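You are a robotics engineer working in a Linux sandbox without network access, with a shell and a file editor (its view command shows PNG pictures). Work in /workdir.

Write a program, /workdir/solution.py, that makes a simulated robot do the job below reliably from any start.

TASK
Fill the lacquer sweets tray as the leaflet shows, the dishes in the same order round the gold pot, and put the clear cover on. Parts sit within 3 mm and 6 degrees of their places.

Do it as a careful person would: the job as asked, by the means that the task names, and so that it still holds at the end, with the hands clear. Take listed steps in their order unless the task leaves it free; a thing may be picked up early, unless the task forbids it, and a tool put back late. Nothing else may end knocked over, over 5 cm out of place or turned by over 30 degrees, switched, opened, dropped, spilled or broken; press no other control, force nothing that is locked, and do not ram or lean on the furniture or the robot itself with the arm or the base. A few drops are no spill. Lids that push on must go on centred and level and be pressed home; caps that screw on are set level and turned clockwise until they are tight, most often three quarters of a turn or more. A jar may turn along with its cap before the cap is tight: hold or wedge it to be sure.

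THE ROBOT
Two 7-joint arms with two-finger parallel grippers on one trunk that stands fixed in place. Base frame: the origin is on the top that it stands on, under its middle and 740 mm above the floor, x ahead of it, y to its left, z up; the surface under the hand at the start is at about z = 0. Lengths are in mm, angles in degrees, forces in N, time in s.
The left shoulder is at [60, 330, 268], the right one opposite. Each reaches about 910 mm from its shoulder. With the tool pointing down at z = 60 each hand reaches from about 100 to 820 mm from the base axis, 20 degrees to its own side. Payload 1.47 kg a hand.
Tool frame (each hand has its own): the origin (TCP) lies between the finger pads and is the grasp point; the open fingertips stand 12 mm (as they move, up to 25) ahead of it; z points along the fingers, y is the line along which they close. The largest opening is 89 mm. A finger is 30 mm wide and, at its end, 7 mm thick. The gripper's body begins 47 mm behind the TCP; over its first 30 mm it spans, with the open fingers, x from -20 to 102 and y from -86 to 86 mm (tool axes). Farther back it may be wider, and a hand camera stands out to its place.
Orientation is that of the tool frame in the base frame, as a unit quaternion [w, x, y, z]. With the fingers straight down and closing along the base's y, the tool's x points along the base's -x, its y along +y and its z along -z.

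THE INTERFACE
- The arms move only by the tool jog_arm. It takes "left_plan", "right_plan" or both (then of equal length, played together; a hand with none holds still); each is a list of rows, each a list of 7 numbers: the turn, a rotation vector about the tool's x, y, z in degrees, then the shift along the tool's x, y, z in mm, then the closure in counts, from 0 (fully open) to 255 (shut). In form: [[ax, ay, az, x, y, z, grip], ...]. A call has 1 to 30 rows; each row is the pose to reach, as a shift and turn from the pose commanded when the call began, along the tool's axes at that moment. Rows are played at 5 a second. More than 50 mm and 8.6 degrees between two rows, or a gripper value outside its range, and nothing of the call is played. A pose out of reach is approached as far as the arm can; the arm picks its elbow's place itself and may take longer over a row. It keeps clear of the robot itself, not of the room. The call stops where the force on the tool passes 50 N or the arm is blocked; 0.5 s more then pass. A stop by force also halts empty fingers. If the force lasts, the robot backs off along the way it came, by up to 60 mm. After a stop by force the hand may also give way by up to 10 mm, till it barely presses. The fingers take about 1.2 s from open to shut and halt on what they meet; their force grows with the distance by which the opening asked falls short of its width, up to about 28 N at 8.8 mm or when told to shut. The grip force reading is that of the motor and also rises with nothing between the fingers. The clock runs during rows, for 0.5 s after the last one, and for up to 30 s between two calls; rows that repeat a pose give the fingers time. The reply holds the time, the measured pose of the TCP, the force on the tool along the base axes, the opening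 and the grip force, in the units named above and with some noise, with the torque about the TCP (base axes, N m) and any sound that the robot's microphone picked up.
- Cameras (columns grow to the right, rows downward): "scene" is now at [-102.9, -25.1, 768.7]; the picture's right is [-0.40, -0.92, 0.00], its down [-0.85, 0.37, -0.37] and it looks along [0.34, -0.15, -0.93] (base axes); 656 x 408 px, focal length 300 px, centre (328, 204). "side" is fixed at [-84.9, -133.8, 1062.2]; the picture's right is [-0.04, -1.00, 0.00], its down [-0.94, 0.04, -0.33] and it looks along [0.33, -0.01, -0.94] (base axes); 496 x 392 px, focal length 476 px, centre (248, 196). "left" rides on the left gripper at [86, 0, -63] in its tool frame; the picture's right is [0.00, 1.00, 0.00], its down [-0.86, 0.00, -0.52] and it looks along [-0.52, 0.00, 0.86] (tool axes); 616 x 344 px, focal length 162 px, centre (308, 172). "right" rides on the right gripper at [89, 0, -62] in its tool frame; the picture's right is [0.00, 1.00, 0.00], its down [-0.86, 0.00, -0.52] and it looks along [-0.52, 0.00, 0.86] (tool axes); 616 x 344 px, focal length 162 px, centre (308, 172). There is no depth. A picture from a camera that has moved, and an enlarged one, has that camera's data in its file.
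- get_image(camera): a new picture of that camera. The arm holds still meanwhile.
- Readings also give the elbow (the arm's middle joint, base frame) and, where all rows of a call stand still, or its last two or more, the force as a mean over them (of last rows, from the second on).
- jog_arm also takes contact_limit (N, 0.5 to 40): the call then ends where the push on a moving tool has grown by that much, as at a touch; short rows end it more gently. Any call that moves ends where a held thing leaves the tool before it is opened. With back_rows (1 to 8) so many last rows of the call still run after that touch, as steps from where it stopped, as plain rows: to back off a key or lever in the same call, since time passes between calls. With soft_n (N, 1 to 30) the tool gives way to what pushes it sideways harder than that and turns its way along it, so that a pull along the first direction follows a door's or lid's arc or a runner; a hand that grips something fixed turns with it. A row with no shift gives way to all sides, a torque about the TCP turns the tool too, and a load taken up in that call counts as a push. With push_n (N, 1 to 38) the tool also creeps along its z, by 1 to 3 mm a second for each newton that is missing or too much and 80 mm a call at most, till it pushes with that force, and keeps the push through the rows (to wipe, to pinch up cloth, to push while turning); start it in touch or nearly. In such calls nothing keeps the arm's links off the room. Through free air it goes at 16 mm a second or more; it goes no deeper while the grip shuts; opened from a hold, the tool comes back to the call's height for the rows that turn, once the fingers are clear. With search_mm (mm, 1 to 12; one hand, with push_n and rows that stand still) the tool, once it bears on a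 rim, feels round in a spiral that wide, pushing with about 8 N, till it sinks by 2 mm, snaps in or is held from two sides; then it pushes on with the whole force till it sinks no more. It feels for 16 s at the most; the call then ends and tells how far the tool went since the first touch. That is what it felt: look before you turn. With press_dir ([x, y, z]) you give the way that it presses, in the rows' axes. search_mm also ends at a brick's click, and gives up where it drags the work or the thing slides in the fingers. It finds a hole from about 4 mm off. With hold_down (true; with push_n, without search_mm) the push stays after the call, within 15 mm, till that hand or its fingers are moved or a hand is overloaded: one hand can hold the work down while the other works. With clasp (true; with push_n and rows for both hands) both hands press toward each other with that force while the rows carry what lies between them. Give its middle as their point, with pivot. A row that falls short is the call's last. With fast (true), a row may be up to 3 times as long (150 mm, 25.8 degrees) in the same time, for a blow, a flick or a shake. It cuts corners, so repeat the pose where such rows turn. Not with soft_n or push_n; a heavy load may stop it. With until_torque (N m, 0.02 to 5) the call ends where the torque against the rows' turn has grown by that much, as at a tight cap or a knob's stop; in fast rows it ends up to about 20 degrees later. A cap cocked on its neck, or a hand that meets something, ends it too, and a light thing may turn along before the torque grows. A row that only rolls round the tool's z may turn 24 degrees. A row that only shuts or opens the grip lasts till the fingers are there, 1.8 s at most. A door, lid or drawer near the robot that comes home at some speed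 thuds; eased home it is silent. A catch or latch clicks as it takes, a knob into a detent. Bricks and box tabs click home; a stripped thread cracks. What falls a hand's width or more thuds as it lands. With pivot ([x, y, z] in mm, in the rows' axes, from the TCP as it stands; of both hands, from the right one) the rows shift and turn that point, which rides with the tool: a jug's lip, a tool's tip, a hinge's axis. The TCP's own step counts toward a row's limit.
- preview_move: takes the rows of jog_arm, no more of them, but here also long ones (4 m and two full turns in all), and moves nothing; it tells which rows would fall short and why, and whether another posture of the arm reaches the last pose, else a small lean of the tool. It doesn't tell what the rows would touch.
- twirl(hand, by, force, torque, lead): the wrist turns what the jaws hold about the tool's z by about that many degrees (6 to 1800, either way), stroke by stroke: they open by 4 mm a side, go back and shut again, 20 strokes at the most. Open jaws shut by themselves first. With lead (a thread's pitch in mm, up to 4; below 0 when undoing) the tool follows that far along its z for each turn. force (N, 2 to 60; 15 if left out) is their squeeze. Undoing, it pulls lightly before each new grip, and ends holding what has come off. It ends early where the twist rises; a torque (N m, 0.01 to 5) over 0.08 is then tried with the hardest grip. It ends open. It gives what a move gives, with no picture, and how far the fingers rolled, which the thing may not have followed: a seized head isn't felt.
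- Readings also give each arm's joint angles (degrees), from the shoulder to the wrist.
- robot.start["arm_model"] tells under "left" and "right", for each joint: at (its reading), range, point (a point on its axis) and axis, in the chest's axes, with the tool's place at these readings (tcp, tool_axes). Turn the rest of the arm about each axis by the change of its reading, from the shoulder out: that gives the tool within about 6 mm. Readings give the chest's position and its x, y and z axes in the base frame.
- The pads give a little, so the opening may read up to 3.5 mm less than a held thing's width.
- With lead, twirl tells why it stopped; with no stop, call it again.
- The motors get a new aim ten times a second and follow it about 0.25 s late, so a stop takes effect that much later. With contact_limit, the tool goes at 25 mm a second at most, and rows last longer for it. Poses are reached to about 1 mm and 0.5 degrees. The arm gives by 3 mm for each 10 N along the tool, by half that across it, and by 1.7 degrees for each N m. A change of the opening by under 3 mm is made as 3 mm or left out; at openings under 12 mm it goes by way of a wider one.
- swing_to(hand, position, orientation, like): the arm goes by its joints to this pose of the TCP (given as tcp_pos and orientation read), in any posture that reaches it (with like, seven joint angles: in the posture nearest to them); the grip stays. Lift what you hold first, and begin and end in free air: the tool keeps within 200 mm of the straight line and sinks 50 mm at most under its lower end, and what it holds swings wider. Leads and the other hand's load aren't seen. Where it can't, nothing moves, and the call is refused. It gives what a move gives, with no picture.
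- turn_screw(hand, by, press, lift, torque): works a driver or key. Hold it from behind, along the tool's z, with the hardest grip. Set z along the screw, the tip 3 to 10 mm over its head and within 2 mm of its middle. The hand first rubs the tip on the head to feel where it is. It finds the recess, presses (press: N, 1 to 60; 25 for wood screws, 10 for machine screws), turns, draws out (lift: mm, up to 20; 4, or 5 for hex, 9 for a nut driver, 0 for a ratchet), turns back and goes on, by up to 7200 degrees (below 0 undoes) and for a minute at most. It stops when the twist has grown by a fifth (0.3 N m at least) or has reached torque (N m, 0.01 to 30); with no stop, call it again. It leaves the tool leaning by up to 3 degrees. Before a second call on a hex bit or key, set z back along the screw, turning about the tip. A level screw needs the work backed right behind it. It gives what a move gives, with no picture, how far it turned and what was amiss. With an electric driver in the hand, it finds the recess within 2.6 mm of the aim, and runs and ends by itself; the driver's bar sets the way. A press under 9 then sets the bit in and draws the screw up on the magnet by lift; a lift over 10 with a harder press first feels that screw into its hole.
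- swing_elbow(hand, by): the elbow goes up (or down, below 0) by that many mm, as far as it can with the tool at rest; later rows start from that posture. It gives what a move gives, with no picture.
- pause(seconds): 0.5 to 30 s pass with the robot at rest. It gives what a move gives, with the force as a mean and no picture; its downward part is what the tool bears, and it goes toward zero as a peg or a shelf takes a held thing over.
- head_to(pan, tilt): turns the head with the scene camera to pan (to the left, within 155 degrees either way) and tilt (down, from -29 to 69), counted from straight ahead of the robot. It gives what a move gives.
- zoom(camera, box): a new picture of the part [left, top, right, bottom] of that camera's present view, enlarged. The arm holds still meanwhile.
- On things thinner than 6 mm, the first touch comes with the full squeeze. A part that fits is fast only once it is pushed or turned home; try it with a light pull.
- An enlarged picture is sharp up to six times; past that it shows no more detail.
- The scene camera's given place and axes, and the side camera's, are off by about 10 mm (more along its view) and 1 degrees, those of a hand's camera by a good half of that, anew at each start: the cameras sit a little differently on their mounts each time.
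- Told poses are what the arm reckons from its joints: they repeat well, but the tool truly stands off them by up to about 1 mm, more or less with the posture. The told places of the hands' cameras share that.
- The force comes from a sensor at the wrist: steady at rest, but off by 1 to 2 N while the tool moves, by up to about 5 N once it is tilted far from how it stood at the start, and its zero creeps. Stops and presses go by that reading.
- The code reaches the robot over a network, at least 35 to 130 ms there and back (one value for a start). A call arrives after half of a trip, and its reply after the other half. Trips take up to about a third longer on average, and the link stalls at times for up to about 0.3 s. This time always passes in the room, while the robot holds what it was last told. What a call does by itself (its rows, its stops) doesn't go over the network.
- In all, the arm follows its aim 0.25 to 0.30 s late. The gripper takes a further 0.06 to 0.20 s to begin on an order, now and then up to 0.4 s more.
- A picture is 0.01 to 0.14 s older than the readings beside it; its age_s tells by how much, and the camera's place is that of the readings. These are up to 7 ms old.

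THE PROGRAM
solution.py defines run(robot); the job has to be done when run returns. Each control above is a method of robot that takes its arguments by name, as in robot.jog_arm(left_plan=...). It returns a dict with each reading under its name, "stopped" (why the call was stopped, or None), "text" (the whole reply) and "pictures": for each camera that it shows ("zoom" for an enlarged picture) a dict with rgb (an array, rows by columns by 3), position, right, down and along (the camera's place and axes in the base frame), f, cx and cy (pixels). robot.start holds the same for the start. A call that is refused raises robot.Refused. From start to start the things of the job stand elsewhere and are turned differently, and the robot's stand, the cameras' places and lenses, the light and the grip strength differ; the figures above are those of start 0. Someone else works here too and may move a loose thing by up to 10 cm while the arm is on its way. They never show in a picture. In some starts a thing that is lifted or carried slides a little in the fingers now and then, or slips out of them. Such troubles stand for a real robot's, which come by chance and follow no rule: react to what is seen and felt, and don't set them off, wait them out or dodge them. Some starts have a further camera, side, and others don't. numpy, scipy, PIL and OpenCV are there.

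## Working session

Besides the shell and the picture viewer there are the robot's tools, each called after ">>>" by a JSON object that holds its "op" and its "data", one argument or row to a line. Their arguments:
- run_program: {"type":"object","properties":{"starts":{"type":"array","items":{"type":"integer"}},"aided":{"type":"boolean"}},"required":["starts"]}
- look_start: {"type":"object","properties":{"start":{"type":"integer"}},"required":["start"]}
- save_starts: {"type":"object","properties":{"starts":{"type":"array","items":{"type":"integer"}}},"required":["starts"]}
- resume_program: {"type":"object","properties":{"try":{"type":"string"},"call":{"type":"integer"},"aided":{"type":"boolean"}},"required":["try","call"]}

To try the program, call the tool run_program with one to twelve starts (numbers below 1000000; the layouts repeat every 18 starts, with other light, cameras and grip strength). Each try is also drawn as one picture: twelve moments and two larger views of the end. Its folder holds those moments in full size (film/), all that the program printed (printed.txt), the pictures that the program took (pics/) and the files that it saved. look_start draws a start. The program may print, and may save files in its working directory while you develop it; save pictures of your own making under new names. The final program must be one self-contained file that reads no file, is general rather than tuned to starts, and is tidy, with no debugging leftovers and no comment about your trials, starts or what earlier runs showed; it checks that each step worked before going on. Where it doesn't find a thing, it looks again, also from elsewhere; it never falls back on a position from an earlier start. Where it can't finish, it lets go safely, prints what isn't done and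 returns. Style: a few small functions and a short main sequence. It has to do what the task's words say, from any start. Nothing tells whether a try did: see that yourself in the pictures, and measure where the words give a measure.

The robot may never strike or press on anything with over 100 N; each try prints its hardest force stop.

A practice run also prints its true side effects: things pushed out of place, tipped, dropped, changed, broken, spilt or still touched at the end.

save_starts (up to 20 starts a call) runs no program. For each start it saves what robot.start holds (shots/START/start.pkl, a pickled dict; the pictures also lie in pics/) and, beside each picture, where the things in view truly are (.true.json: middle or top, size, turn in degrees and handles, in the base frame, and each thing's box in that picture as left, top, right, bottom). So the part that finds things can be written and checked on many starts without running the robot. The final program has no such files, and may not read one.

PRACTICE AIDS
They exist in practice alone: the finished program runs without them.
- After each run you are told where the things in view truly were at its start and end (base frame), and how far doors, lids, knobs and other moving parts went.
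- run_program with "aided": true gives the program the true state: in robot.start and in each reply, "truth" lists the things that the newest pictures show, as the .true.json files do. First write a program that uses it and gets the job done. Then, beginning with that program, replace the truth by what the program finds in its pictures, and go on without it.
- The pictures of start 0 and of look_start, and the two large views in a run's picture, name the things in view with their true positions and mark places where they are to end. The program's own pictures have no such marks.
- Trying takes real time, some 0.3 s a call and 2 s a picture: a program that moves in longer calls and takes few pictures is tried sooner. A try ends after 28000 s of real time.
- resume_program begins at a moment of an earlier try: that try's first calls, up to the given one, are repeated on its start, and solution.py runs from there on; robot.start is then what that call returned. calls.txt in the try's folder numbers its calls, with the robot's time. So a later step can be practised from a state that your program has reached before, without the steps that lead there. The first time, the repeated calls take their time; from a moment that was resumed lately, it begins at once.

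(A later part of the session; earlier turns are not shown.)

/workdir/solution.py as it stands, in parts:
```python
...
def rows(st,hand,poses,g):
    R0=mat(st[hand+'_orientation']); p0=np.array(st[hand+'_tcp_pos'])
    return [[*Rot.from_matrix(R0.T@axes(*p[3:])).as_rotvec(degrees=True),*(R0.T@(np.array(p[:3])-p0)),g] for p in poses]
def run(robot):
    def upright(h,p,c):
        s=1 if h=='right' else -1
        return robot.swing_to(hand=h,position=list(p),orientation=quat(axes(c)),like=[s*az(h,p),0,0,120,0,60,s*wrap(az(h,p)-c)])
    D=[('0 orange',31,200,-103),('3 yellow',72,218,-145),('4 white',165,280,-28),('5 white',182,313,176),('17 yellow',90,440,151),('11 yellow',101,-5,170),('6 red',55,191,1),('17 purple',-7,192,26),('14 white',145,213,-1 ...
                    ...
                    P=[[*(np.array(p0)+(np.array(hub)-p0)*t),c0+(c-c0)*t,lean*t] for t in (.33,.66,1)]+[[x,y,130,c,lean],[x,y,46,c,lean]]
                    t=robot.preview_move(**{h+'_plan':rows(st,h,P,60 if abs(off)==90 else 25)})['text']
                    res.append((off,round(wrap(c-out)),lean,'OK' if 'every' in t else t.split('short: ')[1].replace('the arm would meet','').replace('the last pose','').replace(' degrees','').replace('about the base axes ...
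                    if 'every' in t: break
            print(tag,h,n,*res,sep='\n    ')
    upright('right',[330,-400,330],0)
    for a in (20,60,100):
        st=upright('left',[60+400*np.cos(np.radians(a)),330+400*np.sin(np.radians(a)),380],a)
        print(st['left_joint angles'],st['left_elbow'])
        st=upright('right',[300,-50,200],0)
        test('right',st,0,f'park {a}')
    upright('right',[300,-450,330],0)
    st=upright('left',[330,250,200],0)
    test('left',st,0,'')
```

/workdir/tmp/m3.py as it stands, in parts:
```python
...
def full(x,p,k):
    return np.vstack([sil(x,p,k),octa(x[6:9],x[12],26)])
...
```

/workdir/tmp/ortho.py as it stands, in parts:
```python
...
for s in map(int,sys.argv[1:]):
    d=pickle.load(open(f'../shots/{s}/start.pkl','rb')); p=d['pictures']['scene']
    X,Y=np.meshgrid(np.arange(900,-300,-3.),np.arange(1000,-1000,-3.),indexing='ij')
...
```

View /workdir/tmp/a.png

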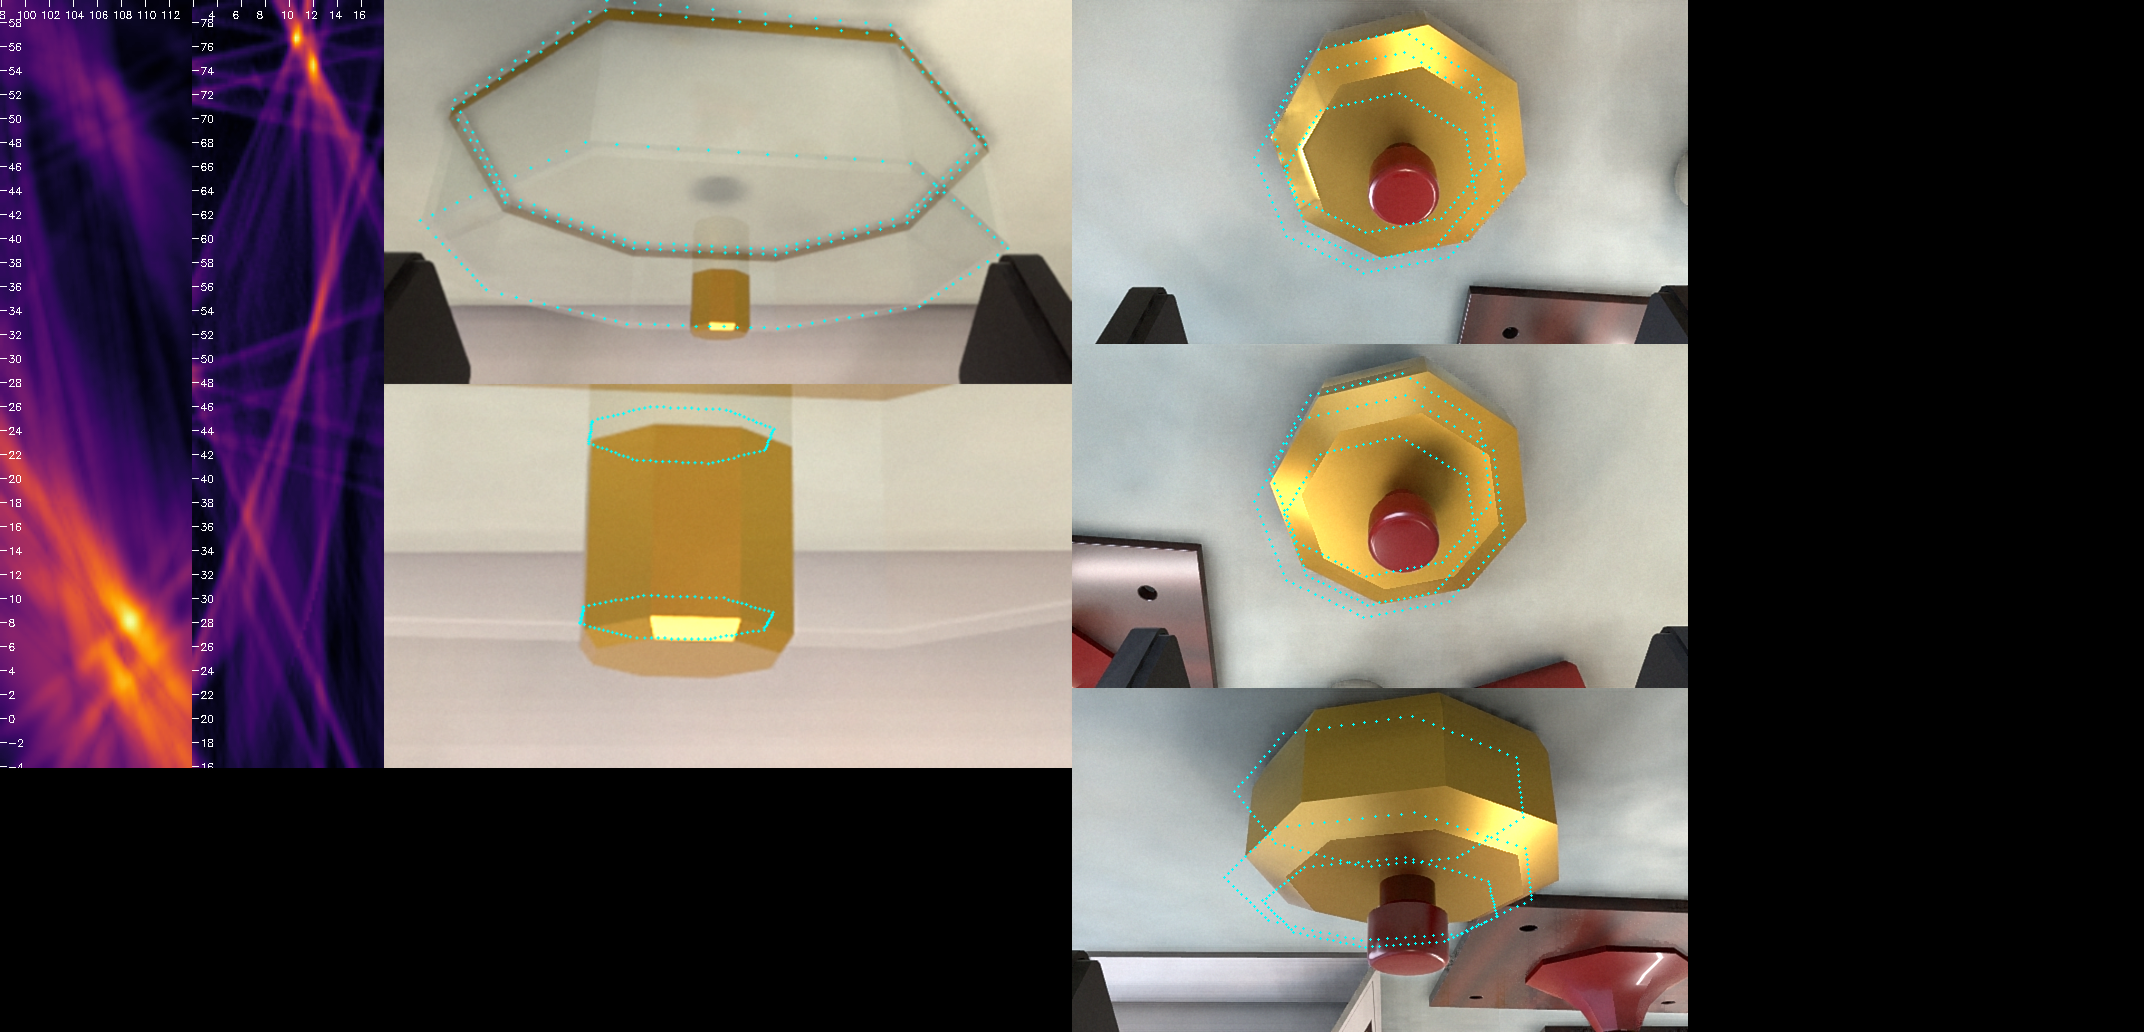

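```bash
mkdir -p /workdir/src; cd /workdir/src; cat > a_geom.py <<'E'
"""Fill the lacquer sweets tray as its leaflet shows, and put the clear cover on.

Lengths are in mm and angles in degrees. A pose is [x, y, z, yaw, pitch, roll], a frame
its 4x4 matrix. A part's frame lies in the middle of its foot. A hand's frame lies at
the TCP, with x toward the hand's camera, y along the jaws' travel and z up the wrist.
"""
import itertools

import cv2
import numpy as np
from scipy.ndimage import gaussian_filter1d, maximum_filter, maximum_filter1d
from scipy.optimize import least_squares, linear_sum_assignment
from scipy.spatial.transform import Rotation


class Trouble(Exception):
    """A step did not work."""


# ---------------------------------------------------------------- geometry

def frame(x=0, y=0, z=0, yaw=0, pitch=0, roll=0):
    matrix = np.eye(4)
    matrix[:3, :3] = Rotation.from_euler("ZYX", [yaw, pitch, roll], degrees=True).as_matrix()
    matrix[:3, 3] = x, y, z
    return matrix


def pose_of(matrix):
    return np.r_[matrix[:3, 3], Rotation.from_matrix(matrix[:3, :3]).as_euler("ZYX", degrees=True)]


def moved(matrix, points):
    return np.asarray(points, float) @ matrix[:3, :3].T + matrix[:3, 3]


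def wrap(angle, period=360):
    return (angle + period / 2) % period - period / 2


def heading(angle):
    return np.stack([np.cos(np.radians(angle)), np.sin(np.radians(angle))], -1)


def ring(corners, z):
    """The edges of a level polygon, as pairs of points."""
    points = np.c_[corners, np.full(len(corners), z)]
    return np.stack([points, np.roll(points, -1, 0)], 1)


def octagon(apothem):
    return heading(45 * np.arange(8) - 22.5) * apothem / np.cos(np.pi / 8)


def trapezoid(inset=0):
    """A dish's outline, its long side toward +x."""
    x = np.array([1, 1, -1, -1]) * (27 - inset)
    half = 38 - (27 - x) * np.tan(np.pi / 8) - inset / np.cos(np.pi / 8)
    return np.c_[x, half * [-1, 1, 1, -1]]


def along(edges, spacing):
    """Cut edges into stretches of about that length, leaving out their ends."""
    stretches = []
    for start, end in edges:
        count = max(1, round(np.linalg.norm(end - start) / spacing))
        cuts = start + np.linspace(0.08, 0.92, count + 1)[:, None] * (end - start)
        stretches += zip(cuts[:-1], cuts[1:])
    return np.array(stretches)

E
cat > b_vision.py <<'E'

# ---------------------------------------------------------------- vision

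class View:
    """A hand camera's picture; mount is how the camera sits off its told place."""

    def __init__(self, picture, mount):
        self.rgb = picture["rgb"].astype(np.float32)
        self.f, self.centre = picture["f"], np.array([picture["cx"], picture["cy"]]) - 0.5
        self.size = np.array(self.rgb.shape[1::-1])
        self.told = np.eye(4)
        self.told[:3] = np.stack([picture[key] for key in ("right", "down", "along", "position")], 1)
        self.set_mount(mount)

    def set_mount(self, mount):
        self.camera = self.told @ frame(*mount)
        self.eye = self.camera[:3, 3]

    def pixels(self, points):
        local = (points - self.eye) @ self.camera[:3, :3]
        return local[..., :2] / np.maximum(local[..., 2:], 1) * self.f + self.centre

    def scale(self, points):
        """Pixels to the millimetre at these points."""
        return self.f / np.maximum((points - self.eye) @ self.camera[:3, 2], 1)

    def shows(self, points):
        pixels = self.pixels(points)
        return ((pixels > 2) & (pixels < self.size - 3)).all(-1)

    def colours(self, points):
        return lookup(self.rgb, self.pixels(points)[None])[0]


def lookup(image, pixels):
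    return cv2.remap(image, pixels.astype(np.float32), None, cv2.INTER_LINEAR, borderMode=cv2.BORDER_REPLICATE)


def edge_directions(view, blur):
    """Each pixel's clear edge direction, as cosine and sine of twice its angle."""
    image = cv2.GaussianBlur(np.log(view.rgb + 20), (0, 0), 0.9)
    gx, gy = (cv2.Sobel(image, cv2.CV_32F, *order, scale=1 / 8) for order in ((1, 0), (0, 1)))
    xx, yy, xy = (gx * gx).sum(2), (gy * gy).sum(2), (gx * gy).sum(2)
    field = np.dstack([yy - xx, -2 * xy]) / (xx + yy + 0.003)[..., None]
    field[[0, -1]] = field[:, [0, -1]] = 0
    return cv2.GaussianBlur(field, (0, 0), blur)


def detect(view, edges, centre, reach, yaws, count, step=4):
    """The likeliest rough frames of an upright thing within reach of centre."""
    field = edge_directions(view, 0.6 * step * view.scale(np.array(centre, float)).clip(0.5, 5))
    offsets = np.arange(-reach, reach + 1, step)
    grid = np.stack(np.meshgrid(offsets, offsets, [0]), -1) + centre
    stretches = along(edges, np.linalg.norm(edges[:, 1] - edges[:, 0], axis=1).sum() / 20)
    scores = np.zeros((len(yaws), len(offsets), len(offsets)))
    for score, yaw in zip(scores, yaws):
        for start, end in moved(frame(yaw=yaw), stretches):
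            first, last = view.pixels(grid[:, :, 0] + start), view.pixels(grid[:, :, 0] + end)
            dx, dy = np.moveaxis(last - first, -1, 0)
            found = lookup(field, (first + last) / 2)
            score += (found[..., 0] * (dx * dx - dy * dy) + found[..., 1] * 2 * dx * dy) / (dx * dx + dy * dy + 1e-6)
    peaks = np.argwhere((scores == maximum_filter(scores, 5)) & (scores > 0.05 * len(stretches)))
    peaks = sorted(peaks, key=lambda peak: -scores[tuple(peak)])[:count]
    return [frame(*grid[row, column, 0], yaws[turn]) for turn, row, column in peaks]


def edge_peaks(view, stretches, reach, step=0.125):
    """Edge strength across each stretch, at its peaks and zero between, by offset in mm."""
    middles = stretches.mean(1)
    points = view.pixels(stretches[:, :1] + np.linspace(0, 1, 9)[:, None] * (stretches[:, 1:] - stretches[:, :1]))
    tangent = points[:, -1] - points[:, 0]
    normal = tangent[:, ::-1] * [-1, 1] / np.linalg.norm(tangent, axis=1, keepdims=True)
    scale = view.scale(middles)
    offsets = np.arange(-reach, reach + step, step)
    across = (normal * scale[:, None])[:, None] * offsets[:, None]
    profile = np.mean([lookup(view.rgb, points[:, None, i] + across) for i in range(9)], 0)
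    blur = max(0.25, 0.7 / np.median(scale)) / step
    slope = np.linalg.norm(gaussian_filter1d(profile, blur, axis=1, order=1), axis=2) * blur
    contrast = slope / (gaussian_filter1d(profile.mean(2), 3 * blur, axis=1) + 25)
    peaks = (slope == maximum_filter1d(slope, 5, axis=1)) & (contrast > 0.015)
    return offsets, peaks * contrast / (contrast + 0.08), normal / scale[:, None]


def best_shift(offsets, peaks, slopes, span):
    """The change of pose within span that lays the most stretches on edges."""
    random, rows = np.random.default_rng(0), np.arange(len(peaks))
    shifts = random.uniform(-1, 1, (12000, 6)) * span
    step = offsets[1] - offsets[0]
    for width in (0.9, 0.6, 0.4, 0.3):
        soft = gaussian_filter1d(peaks, width / step, axis=1)
        index = np.rint((shifts @ slopes.T - offsets[0]) / step).astype(int).clip(0, len(offsets) - 1)
        best = shifts[np.argsort(-soft[rows, index].sum(1))[:150]]
        jitter = random.normal(size=(3000, 6)) * width / (np.abs(slopes).max(0) + 1e-3)
        shifts = np.r_[best, (np.repeat(best, 20, 0) + jitter).clip(-span, span)]
    return best[0]


def match(view, edges, guess, span):
    """Lay a thing's edges on the picture, within span (a pose in the thing's axes) of guess.

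    Gives its frame, the share of its edges that was found, and the sightings: points of
    the thing with the pixels where they show and the directions across their edges.
    """
    stretches, span = along(edges, 14), np.array(span, float)
    stretches = stretches[view.shows(moved(guess, stretches)).all(1)]
    if len(stretches) < 10:
        return guess, 0, None
    points = stretches.mean(1)
    for width in (1, 0.25):
        base = view.pixels(moved(guess, points))
        motion = np.stack([view.pixels(moved(guess @ frame(*unit), points)) - base for unit in np.eye(6)], -1)
        reach = 2 + (np.linalg.norm(motion, axis=1) @ span * width / view.scale(moved(guess, points))).max()
        offsets, peaks, normal = edge_peaks(view, moved(guess, stretches), min(reach, 30))
        slopes = np.einsum("np,npk->nk", normal, motion)
        shift = best_shift(offsets, peaks, slopes, span * width)
        for _ in range(4):
            weights = peaks * np.exp(-2 * (offsets - (slopes @ shift)[:, None]) ** 2)
            found, weight = offsets[weights.argmax(1)], weights.max(1)
            stiffness = slopes.T * weight @ slopes + np.diag(0.05 / (span + 1e-4) ** 2)
            shift = shift + np.linalg.solve(stiffness, slopes.T * weight @ (found - slopes @ shift))
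        guess = guess @ frame(*shift)
    good = weight > 0.12
    pixels = base + normal * (found / (normal ** 2).sum(1))[:, None]
    return guess, good.mean(), (points[good], pixels[good], normal[good])

E
cat > c_shapes.py <<'E'

DISH_EDGES = np.r_[ring(trapezoid(), 36), ring(trapezoid(3.2), 36)]
SPOKES = np.stack([ring(octagon(44), 16)[:, 0], ring(octagon(95), 16)[:, 0]], 1)
TRAY_SKETCH = np.r_[ring(octagon(107), 20), SPOKES]


def tray_edges(view, tray):
    eye = moved(np.linalg.inv(tray), view.eye)
    edges = []
    for side in range(8):
        out = heading(45 * side) @ eye[:2]
        steps = [(109, 0), (109, 16), (103.5, 26)]
        apothem, z = max(steps, key=lambda step: (step[0] - out) / (eye[2] - step[1]))
        edges += [ring(octagon(apothem), z)[side], ring(octagon(101), 26)[side]]
    return np.array(edges)


def is_red(view, place):
    colour = np.median(view.colours(moved(place, ring(octagon(70), 10).mean(1))), 0)
    return colour[0] > 1.6 * colour[1]

E
cat > d_arm.py <<'E'

# ---------------------------------------------------------------- the arms

FLIP = frame(roll=180)  # between the robot's tool frame and the hand's frame
OPEN = 88.7


class Arm:
    """One arm with its gripper and camera. Its yaw counts on past a full turn, as the wrist does."""

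    def __init__(self, robot, side):
        self.robot, self.side = robot, side
        self.sign = 1 if side == "left" else -1
        self.shoulder = np.array(robot.start["arm_model"][side]["point"][0][:2])
        self.opening, self.mount = OPEN, np.zeros(6)
        self.read(robot.start)
        self.sample = robot.start["pictures"][side]
        self.lens = np.linalg.inv(self.frame) @ View(self.sample, self.mount).told

    def read(self, reply):
        w, *xyz = reply[self.side + "_orientation"]
        tool = frame(*reply[self.side + "_tcp_pos"])
        tool[:3, :3] = Rotation.from_quat([*xyz, w]).as_matrix()
        self.frame = tool @ FLIP
        self.joints = reply[self.side + "_joint angles"]
        self.width = reply[self.side + "_grip_width"]
        self.pose = self.wound(self.frame, self.sign * self.joints[6])
        return reply

    def bearing(self, pose):
        return np.degrees(np.arctan2(*(pose[:2] - self.shoulder)[::-1]))

    def wound(self, hand, wrist=0):
        """A hand frame's pose, with the yaw that turns the wrist nearest to that angle."""
        pose = pose_of(hand)
        middle = self.bearing(pose) + wrist
        pose[3] = middle + wrap(pose[3] - middle)
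        return pose

    def plan(self, poses):
        """Poses as rows for jog_arm or preview_move."""
        grip = np.interp(-self.opening, [-OPEN, -53.9, -18.8, 0], [0, 100, 200, 255])
        steps = [np.linalg.inv(self.frame @ FLIP) @ frame(*pose) @ FLIP for pose in poses]
        turns = [Rotation.from_matrix(step[:3, :3]).as_rotvec(degrees=True) for step in steps]
        return {self.side + "_plan": [[*turn, *step[:3, 3], grip] for turn, step in zip(turns, steps)]}

    def path(self, waypoints, shift, turn, ease=3):
        """Poses on straight lines through the waypoints, at most shift and turn apart."""
        poses = []
        for start, end in itertools.pairwise([self.pose, *waypoints]):
            change = np.subtract(end, start)
            size = max(np.linalg.norm(change[:3]) / shift, np.linalg.norm(change[3:]) / turn)
            count = int(np.ceil(size + ease - 1)) if size > 1 else 1
            pace = np.minimum(np.minimum(np.arange(count), np.arange(count)[::-1]) + 1, ease).cumsum()
            poses += list(start + change * pace[:, None] / pace[-1])
        return poses

    def reaches(self, waypoints):
        return "fall short" not in self.robot.preview_move(**self.plan(self.path(waypoints, 2000, 90, 1)))["text"]

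    def go(self, *waypoints, pace=40):
        poses = self.path(waypoints, pace, 8)
        for first in range(0, len(poses), 30):
            stopped = self.read(self.robot.jog_arm(**self.plan(poses[first:first + 30])))["stopped"]
            if stopped:
                raise Trouble(f"the {self.side} arm {stopped}")

    def raise_elbow(self):
        if abs(self.joints[4]) > 12 and abs(self.pose[4]) < 3:
            try:
                self.read(self.robot.swing_elbow(hand=self.side, by=150))
            except self.robot.Refused:
                pass

    def look(self, centre, radius, height=40):
        """An enlarged picture of a disc."""
        whole = View(self.sample, self.mount)
        whole.told = self.frame @ self.lens
        whole.set_mount(self.mount)
        pixels = whole.pixels(np.r_[ring(octagon(radius), 0), ring(octagon(radius), height)][:, 0] + centre)
        low = pixels.min(0).clip(0, whole.size - 40)
        high = pixels.max(0).clip(low + 40, whole.size)
        reply = self.robot.zoom(camera=self.side, box=[round(value) for value in (*low, *high)])
        return View(reply["pictures"]["zoom"], self.mount)

E
cat > t_collect.py <<'E'

import pickle, time
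def run(robot):
    left, right = Arm(robot, 'left'), Arm(robot, 'right')
    log = []
    def look(arm, tag, centre, radius, height=40):
        v = arm.look(np.array(centre, float), radius, height); v.rgb = v.rgb.astype('uint8'); log.append((arm.side, tag, dict(v.__dict__))); v.rgb = v.rgb.astype('f'); 
        print(arm.side, tag, arm.pose.round(1), arm.joints, round(v.f)); return v
    T = {}
    for t in robot.start['truth']: T[t['name']] = t
    tr = np.array(T['lacquer sweets tray']['centre'][:2])
    for arm in (left, right):
        arm.go(np.r_[arm.pose[:2], 340, arm.pose[3:]])
    left.go(left.wound(frame(300, 620, 350, 50))); left.raise_elbow()
    right.go([330, -150, 340, 0, 0, 0]); right.raise_elbow()
    look(right, 'over', [320, -120, 0], 260)
    def cal(arm):
        d = tr - arm.shoulder; b = arm.bearing(tr); spot = arm.shoulder + d * min(1, 610 / np.linalg.norm(d))
        for w, z, s in ((-135, 230, 30), (-45, 140, -30), (45, 230, 0), (135, 140, 0)):
            arm.go([*(spot + s * heading(b + 90)), z, b + w, 0, 0]); look(arm, 'cal', [*tr, 0], 135, 26)
    right.go([*tr, 250, 0, 0, 0]); cal(right)
    right.go([330, tr[1] - 250, 330, 0, 0, 0]); right.raise_elbow()
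    look(right, 'cover', [300, tr[1] - 310, 0], 230)
    c = T.get('clear cover')
    if c:
        right.go([*c['centre'][:2], 170, 0, 0, 0]); look(right, 'cover_near', [*c['centre'][:2], 0], 135, 74)
        right.go([*c['centre'][:2], 170, 90, 0, 0]); look(right, 'cover_near', [*c['centre'][:2], 0], 135, 74)
    right.go([330, tr[1] - 400, 330, 0, 0, 0]); right.raise_elbow()
    left.go([330, tr[1] + 100, 330, left.bearing(tr) - 135, 0, 0]); cal(left)
    left.go([300, tr[1] + 100, 330, -90, 0, 0]); left.raise_elbow()
    look(left, 'leaflet', [tr[0] + 250, tr[1] + 40, 0], 260, 265)
    left.go([520, tr[1] + 330, 330, 0, 0, 0]); left.raise_elbow()
    look(left, 'far', [490, tr[1] + 330, 0], 220)
    left.go([300, min(tr[1] + 330, 200), 330, 0, 0, 0]); left.raise_elbow()
    look(left, 'near', [170, tr[1] + 300, 0], 220)
    p = T.get('gold candy pot')
    if p:
        left.go([*p['centre'][:2], 330, 180 if p['centre'][1] < 250 else 120, 0, 0] if False else [*p['centre'][:2], 330, 90, 0, 0], [*p['centre'][:2], 140, 90, 0, 0]); look(left, 'pot', [*p['centre'][:2], 0], 70, 55)
    for n, t in list((n, t) for n, t in T.items() if n.endswith('dish') and 230 < t['centre'][0] < 420)[:4]:
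        left.go([left.pose[0] * 0 + min(left.pose[0], 400), left.pose[1], 200, left.pose[3], 0, 0], [*t['centre'][:2], 125, left.pose[3], 0, 0]); look(left, n, [*t['centre'][:2], 0], 70, 36)
    pickle.dump(log, open('log.pkl', 'wb'))
E
cat a_geom.py b_vision.py c_shapes.py d_arm.py t_collect.py > ../solution.py; python3 --version
```

```text
Python 3.13.15
```

>>> {"op": "run_program", "data": {
  "starts": [17,6],
  "aided": true
}}

```text
start 17: the program ran to its end; ended at 93 s after 49 calls; force stops 0; side effects: none; picture: runs/009_start17/film.png
truly, at the start (base frame, mm): lacquer sweets tray middle [277.0, 70.0, 13.0], turned -84.0 degrees; red date dish middle [239.0, 493.0, 18.0], turned -69.0 degrees; white melon seed dish middle [278.0, 340.0, 18.0], turned 87.0 degrees; green pumpkin seed dish middle [374.0, 398.0, 18.0], turned 179.0 degrees; orange kumquat dish middle [204.0, 250.0, 18.0], turned 11.0 degrees; blue lotus seed dish middle [471.0, 381.0, 18.0], turned 48.0 degrees; pink peanut dish middle [320.0, 251.0, 18.0], turned -174.0 degrees; yellow walnut dish middle [90.0, 440.0, 18.0], turned 151.0 degrees; purple raisin dish middle [-7.0, 192.0, 18.0], turned 26.0 degrees; gold candy pot middle [473.0, 555.0, 28.0], turned -9.0 degrees; clear cover middle [240.0, -189.0, 37.0], turned 178.0 degrees; leaflet middle [526.0, 82.0, 133.0], turned -94.0 degrees; battery candle middle [330.0, 585.0, 37.0], turned 90.0 degrees; brass thumb nut middle [210.0, 605.0, 9.0], turned 90.0 degrees; lantern roof middle [355.0, 730.0, 30.0], turned -95.0 degrees; brass thumb nut middle [210.0, 670.0, 9.0], turned 90.0 degrees
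truly, at the end (base frame, mm): lacquer sweets tray middle [277.0, 70.0, 13.0], turned -84.0 degrees; red date dish middle [239.0, 493.0, 18.0], turned -69.0 degrees; white melon seed dish middle [278.0, 340.0, 18.0], turned 87.0 degrees; green pumpkin seed dish middle [374.0, 398.0, 18.0], turned 179.0 degrees; orange kumquat dish middle [204.0, 250.0, 18.0], turned 11.0 degrees; blue lotus seed dish middle [471.0, 381.0, 18.0], turned 48.0 degrees; pink peanut dish middle [320.0, 251.0, 18.0], turned -174.0 degrees; yellow walnut dish middle [90.0, 440.0, 18.0], turned 151.0 degrees; purple raisin dish middle [-7.0, 192.0, 18.0], turned 26.0 degrees; gold candy pot middle [473.0, 555.0, 28.0], turned -9.0 degrees; clear cover middle [240.0, -189.0, 37.0], turned 178.0 degrees; leaflet middle [526.0, 82.0, 133.0], turned -94.0 degrees; battery candle middle [330.0, 585.0, 37.0], turned 90.0 degrees; brass thumb nut middle [210.0, 605.0, 9.0], turned 90.0 degrees; brass thumb nut middle [210.0, 670.0, 9.0], turned 90.0 degrees
00e+00  2.000e-01  1.000e-01] [24.4, -30.1, 6.7, 126.2, 3.6, 83.8, 29.8] 267
right cal [ 2.503e+02  8.360e+01  2.295e+02 -7.360e+01 -3.000e-01  1.000e-01] [30.3, -3.0, 34.5, 119.5, 1.6, 63.2, 137.6] 291
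right cal [3.033e+02 5.600e+01 1.399e+02 1.640e+01 2.000e-01 1.000e-01] [26.9, 4.8, 31.1, 127.5, -3.0, 48.5, 43.6] 247
right cal [2.775e+02 7.000e+01 2.303e+02 1.065e+02 1.000e-01 1.000e-01] [28.0, -3.0, 32.9, 119.4, 1.8, 63.3, -46.4] 303
right cal [ 2.764e+02  7.030e+01  1.397e+02  1.966e+02 -0.000e+00  2.000e-01] [28.5, 4.7, 33.5, 127.8, -3.6, 48.5, -132.1] 237
right cover [ 3.296e+02 -1.809e+02  3.295e+02 -1.000e-01 -1.000e-01  5.000e-01] [-1.0, -36.8, 21.0, 130.3, 12.9, 84.5, 15.0] 266
right cover_near [ 2.403e+02 -1.901e+02  1.697e+02 -1.000e-01 -2.000e-01 -1.000e-01] [9.9, -54.8, 26.8, 164.8, 23.1, 68.4, 17.3] 232
right cover_near [ 2.402e+02 -1.886e+02  1.699e+02  9.000e+01 -2.000e-01  1.000e-01] [30.6, -49.8, 7.2, 165.6, 6.3, 64.1, -57.5] 232
left cal [ 2.990e+02  8.900e+01  2.299e+02 -1.850e+02  0.000e+00  1.000e-01] [27.6, -26.6, 15.7, 141.0, 7.8, 64.9, -146.8] 295
left cal [ 2.538e+02  5.150e+01  1.406e+02 -9.520e+01  2.000e-01 -1.000e-01] [14.2, -23.3, 40.9, 149.9, 19.7, 50.0, -55.6] 262
left cal [277.6  69.4 230.   -5.3  -0.4  -0.3] [-5.4, -39.6, 46.5, 139.9, 29.2, 71.8, 18.7] 322
left cal [ 2.766e+02  7.110e+01  1.394e+02  8.510e+01 -2.000e-01  6.000e-01] [-23.6, -50.6, 68.3, 146.6, 50.5, 68.8, 95.0] 238
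left leaflet [ 2.987e+02  1.700e+02  3.303e+02 -9.020e+01 -2.000e-01  1.000e-01] [14.9, -39.1, 12.9, 132.9, 8.3, 85.3, -65.8] 196
left far [ 5.200e+02  4.002e+02  3.316e+02  3.000e-01 -1.000e-01 -0.000e+00] [-12.7, -2.8, 3.8, 103.1, 0.2, 79.7, -8.6] 270
left near [ 2.996e+02  2.012e+02  3.289e+02 -3.000e-01  0.000e+00  2.000e-01] [4.5, -42.9, 15.9, 134.7, 10.6, 87.1, 15.4] 349
left pot [4.725e+02 5.548e+02 1.399e+02 8.980e+01 3.000e-01 2.000e-01] [-27.2, 6.6, -1.5, 124.4, 0.4, 49.3, 60.9] 443
left red date dish [ 2.394e+02  4.917e+02  1.240e+02  8.980e+01 -3.000e-01 -3.000e-01] [-35.2, -41.2, -7.9, 169.5, -6.7, 51.1, 52.7] 450
left white melon seed dish [ 2.779e+02  3.410e+02  1.248e+02  9.010e+01 -0.000e+00  2.000e-01] [-16.0, -49.3, 15.5, 172.4, 14.0, 56.8, 76.5] 457
left green pumpkin seed dish [3.752e+02 3.977e+02 1.247e+02 9.010e+01 1.000e-01 2.000e-01] [-25.1, -19.9, 13.2, 154.9, 6.5, 44.9, 72.9] 457
left pink peanut dish [ 3.185e+02  2.509e+02  1.249e+02  9.020e+01 -1.000e-01 -1.000e-01] [-9.2, -35.7, 28.4, 163.6, 20.9, 50.6, 91.0] 457

start 6: the program ran to its end; ended at 94 s after 48 calls; force stops 0; side effects: none; picture: runs/009_start6/film.png
truly, at the start (base frame, mm): lacquer sweets tray middle [260.0, -258.0, 13.0], turned -95.0 degrees; red date dish middle [55.0, 191.0, 18.0], turned 1.0 degrees; white melon seed dish middle [334.0, 196.0, 18.0], turned -158.0 degrees; green pumpkin seed dish middle [409.0, 60.0, 18.0], turned 179.0 degrees; orange kumquat dish middle [228.0, -54.0, 18.0], turned -2.0 degrees; blue lotus seed dish middle [323.0, -57.0, 18.0], turned 16.0 degrees; pink peanut dish middle [129.0, -63.0, 18.0], turned -162.0 degrees; yellow walnut dish middle [107.0, 50.0, 18.0], turned 173.0 degrees; purple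 raisin dish middle [269.0, 50.0, 18.0], turned 47.0 degrees; gold candy pot middle [438.0, 176.0, 28.0], turned -87.0 degrees; clear cover middle [173.0, -557.0, 37.0], turned 135.0 degrees; leaflet middle [555.0, -203.0, 133.0], turned -92.0 degrees; battery candle middle [330.0, 285.0, 37.0], turned 90.0 degrees
truly, at the end (base frame, mm): lacquer sweets tray middle [260.0, -258.0, 13.0], turned -95.0 degrees; red date dish middle [55.0, 191.0, 18.0], turned 1.0 degrees; white melon seed dish middle [334.0, 196.0, 18.0], turned -158.0 degrees; green pumpkin seed dish middle [409.0, 60.0, 18.0], turned 179.0 degrees; orange kumquat dish middle [228.0, -54.0, 18.0], turned -2.0 degrees; blue lotus seed dish middle [323.0, -57.0, 18.0], turned 16.0 degrees; pink peanut dish middle [129.0, -63.0, 18.0], turned -162.0 degrees; yellow walnut dish middle [107.0, 50.0, 18.0], turned 173.0 degrees; purple raisin dish middle [269.0, 50.0, 18.0], turned 47.0 degrees; gold candy pot middle [438.0, 176.0, 28.0], turned -87.0 degrees; clear cover middle [173.0, -557.0, 37.0], turned 135.0 degrees; battery candle middle [330.0, 285.0, 37.0], turned 90.0 degrees; brass thumb nut middle [210.0, 305.0, 9.0], turned 90.0 degrees; brass thumb nut middle [210.0, 370.0, 9.0], turned 90.0 degrees; leaflet middle [555.0, -203.0, 133.0], turned -92.0 degrees; brass thumb nut middle [210.0, 435.0, 9.0], turned 90.0 degrees
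t cal [ 2.499e+02 -2.295e+02  2.301e+02 -1.154e+02  3.000e-01 -2.000e-01] [-24.6, -71.2, 34.8, 155.7, 33.1, 91.6, 104.4] 292
right cal [ 2.696e+02 -2.866e+02  1.406e+02 -2.510e+01 -1.000e-01 -3.000e-01] [-5.9, -53.9, 19.6, 171.0, 17.5, 62.4, 22.6] 246
right cal [ 2.604e+02 -2.584e+02  2.297e+02  6.460e+01 -2.000e-01 -1.000e-01] [18.2, -56.5, 1.1, 158.8, 1.0, 77.4, -46.0] 303
right cal [ 2.600e+02 -2.579e+02  1.401e+02  1.550e+02 -3.000e-01  1.000e-01] [38.7, -54.5, -20.9, 171.1, -18.8, 63.1, -120.0] 236
right cover [ 3.298e+02 -5.081e+02  3.306e+02 -0.000e+00 -1.000e-01  2.000e-01] [-12.7, -31.8, -15.5, 128.0, -8.0, 82.8, -25.0] 266
right cover_near [ 1.725e+02 -5.575e+02  1.701e+02  2.000e-01  0.000e+00 -2.000e-01] [-28.8, -49.6, -33.0, 160.8, -27.1, 66.2, -40.1] 232
right cover_near [ 1.732e+02 -5.577e+02  1.696e+02  8.960e+01 -2.000e-01  0.000e+00] [-10.4, -61.2, -47.3, 158.8, -41.4, 76.5, -116.0] 232
left cal [ 2.853e+02 -2.379e+02  2.297e+02 -2.062e+02  1.000e-01 -1.000e-01] [55.9, 29.1, 17.1, 78.6, -8.7, 73.6, -132.8] 288
left cal [ 2.284e+02 -2.568e+02  1.402e+02 -1.160e+02 -1.000e-01 -1.000e-01] [71.5, 31.7, 3.1, 88.0, -1.8, 60.2, -40.9] 236
left cal [ 2.562e+02 -2.478e+02  2.301e+02 -2.620e+01 -1.000e-01  1.000e-01] [80.6, 28.5, -12.7, 78.7, 6.2, 73.5, 41.4] 297
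left cal [ 2.556e+02 -2.476e+02  1.397e+02  6.390e+01  1.000e-01  1.000e-01] [91.7, 34.4, -26.5, 87.8, 16.8, 61.8, 125.1] 234
left leaflet [ 3.010e+02 -1.571e+02  3.302e+02 -8.980e+01 -0.000e+00  2.000e-01] [72.0, 13.3, -9.7, 83.8, 2.1, 83.0, -27.7] 196
left far [ 5.205e+02  7.070e+01  3.287e+02 -2.000e-01  5.000e-01 -2.000e-01] [56.5, 11.7, -31.2, 87.8, 6.4, 82.5, 24.7] 270
left near [ 2.998e+02  7.210e+01  3.287e+02 -2.000e-01 -2.000e-01  0.000e+00] [66.5, -25.9, -15.2, 124.3, -6.9, 80.7, 53.7] 351
left pot [ 4.382e+02  1.766e+02  1.406e+02  9.020e+01 -0.000e+00  2.000e-01] [44.7, -4.9, -22.5, 137.5, -2.5, 47.2, 114.0] 443
left white melon seed dish [ 3.339e+02  1.958e+02  1.243e+02  9.020e+01  1.000e-01 -2.000e-01] [43.6, -24.7, -18.4, 158.3, -10.6, 45.6, 124.3] 454
left green pumpkin seed dish [ 4.087e+02  5.980e+01  1.248e+02  9.020e+01 -0.000e+00  2.000e-01] [49.7, 3.1, -12.0, 131.8, 1.0, 45.3, 127.1] 457
left blue lotus seed dish [ 3.238e+02 -5.660e+01  1.245e+02  9.020e+01 -0.000e+00  2.000e-01] [57.0, 7.6, -1.4, 126.0, 0.3, 46.4, 145.6] 457
left purple raisin dish [ 2.685e+02  4.980e+01  1.252e+02  9.020e+01 -1.000e-01 -2.000e-01] [58.9, -14.1, -5.5, 150.2, -2.4, 43.8, 145.5] 457
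```

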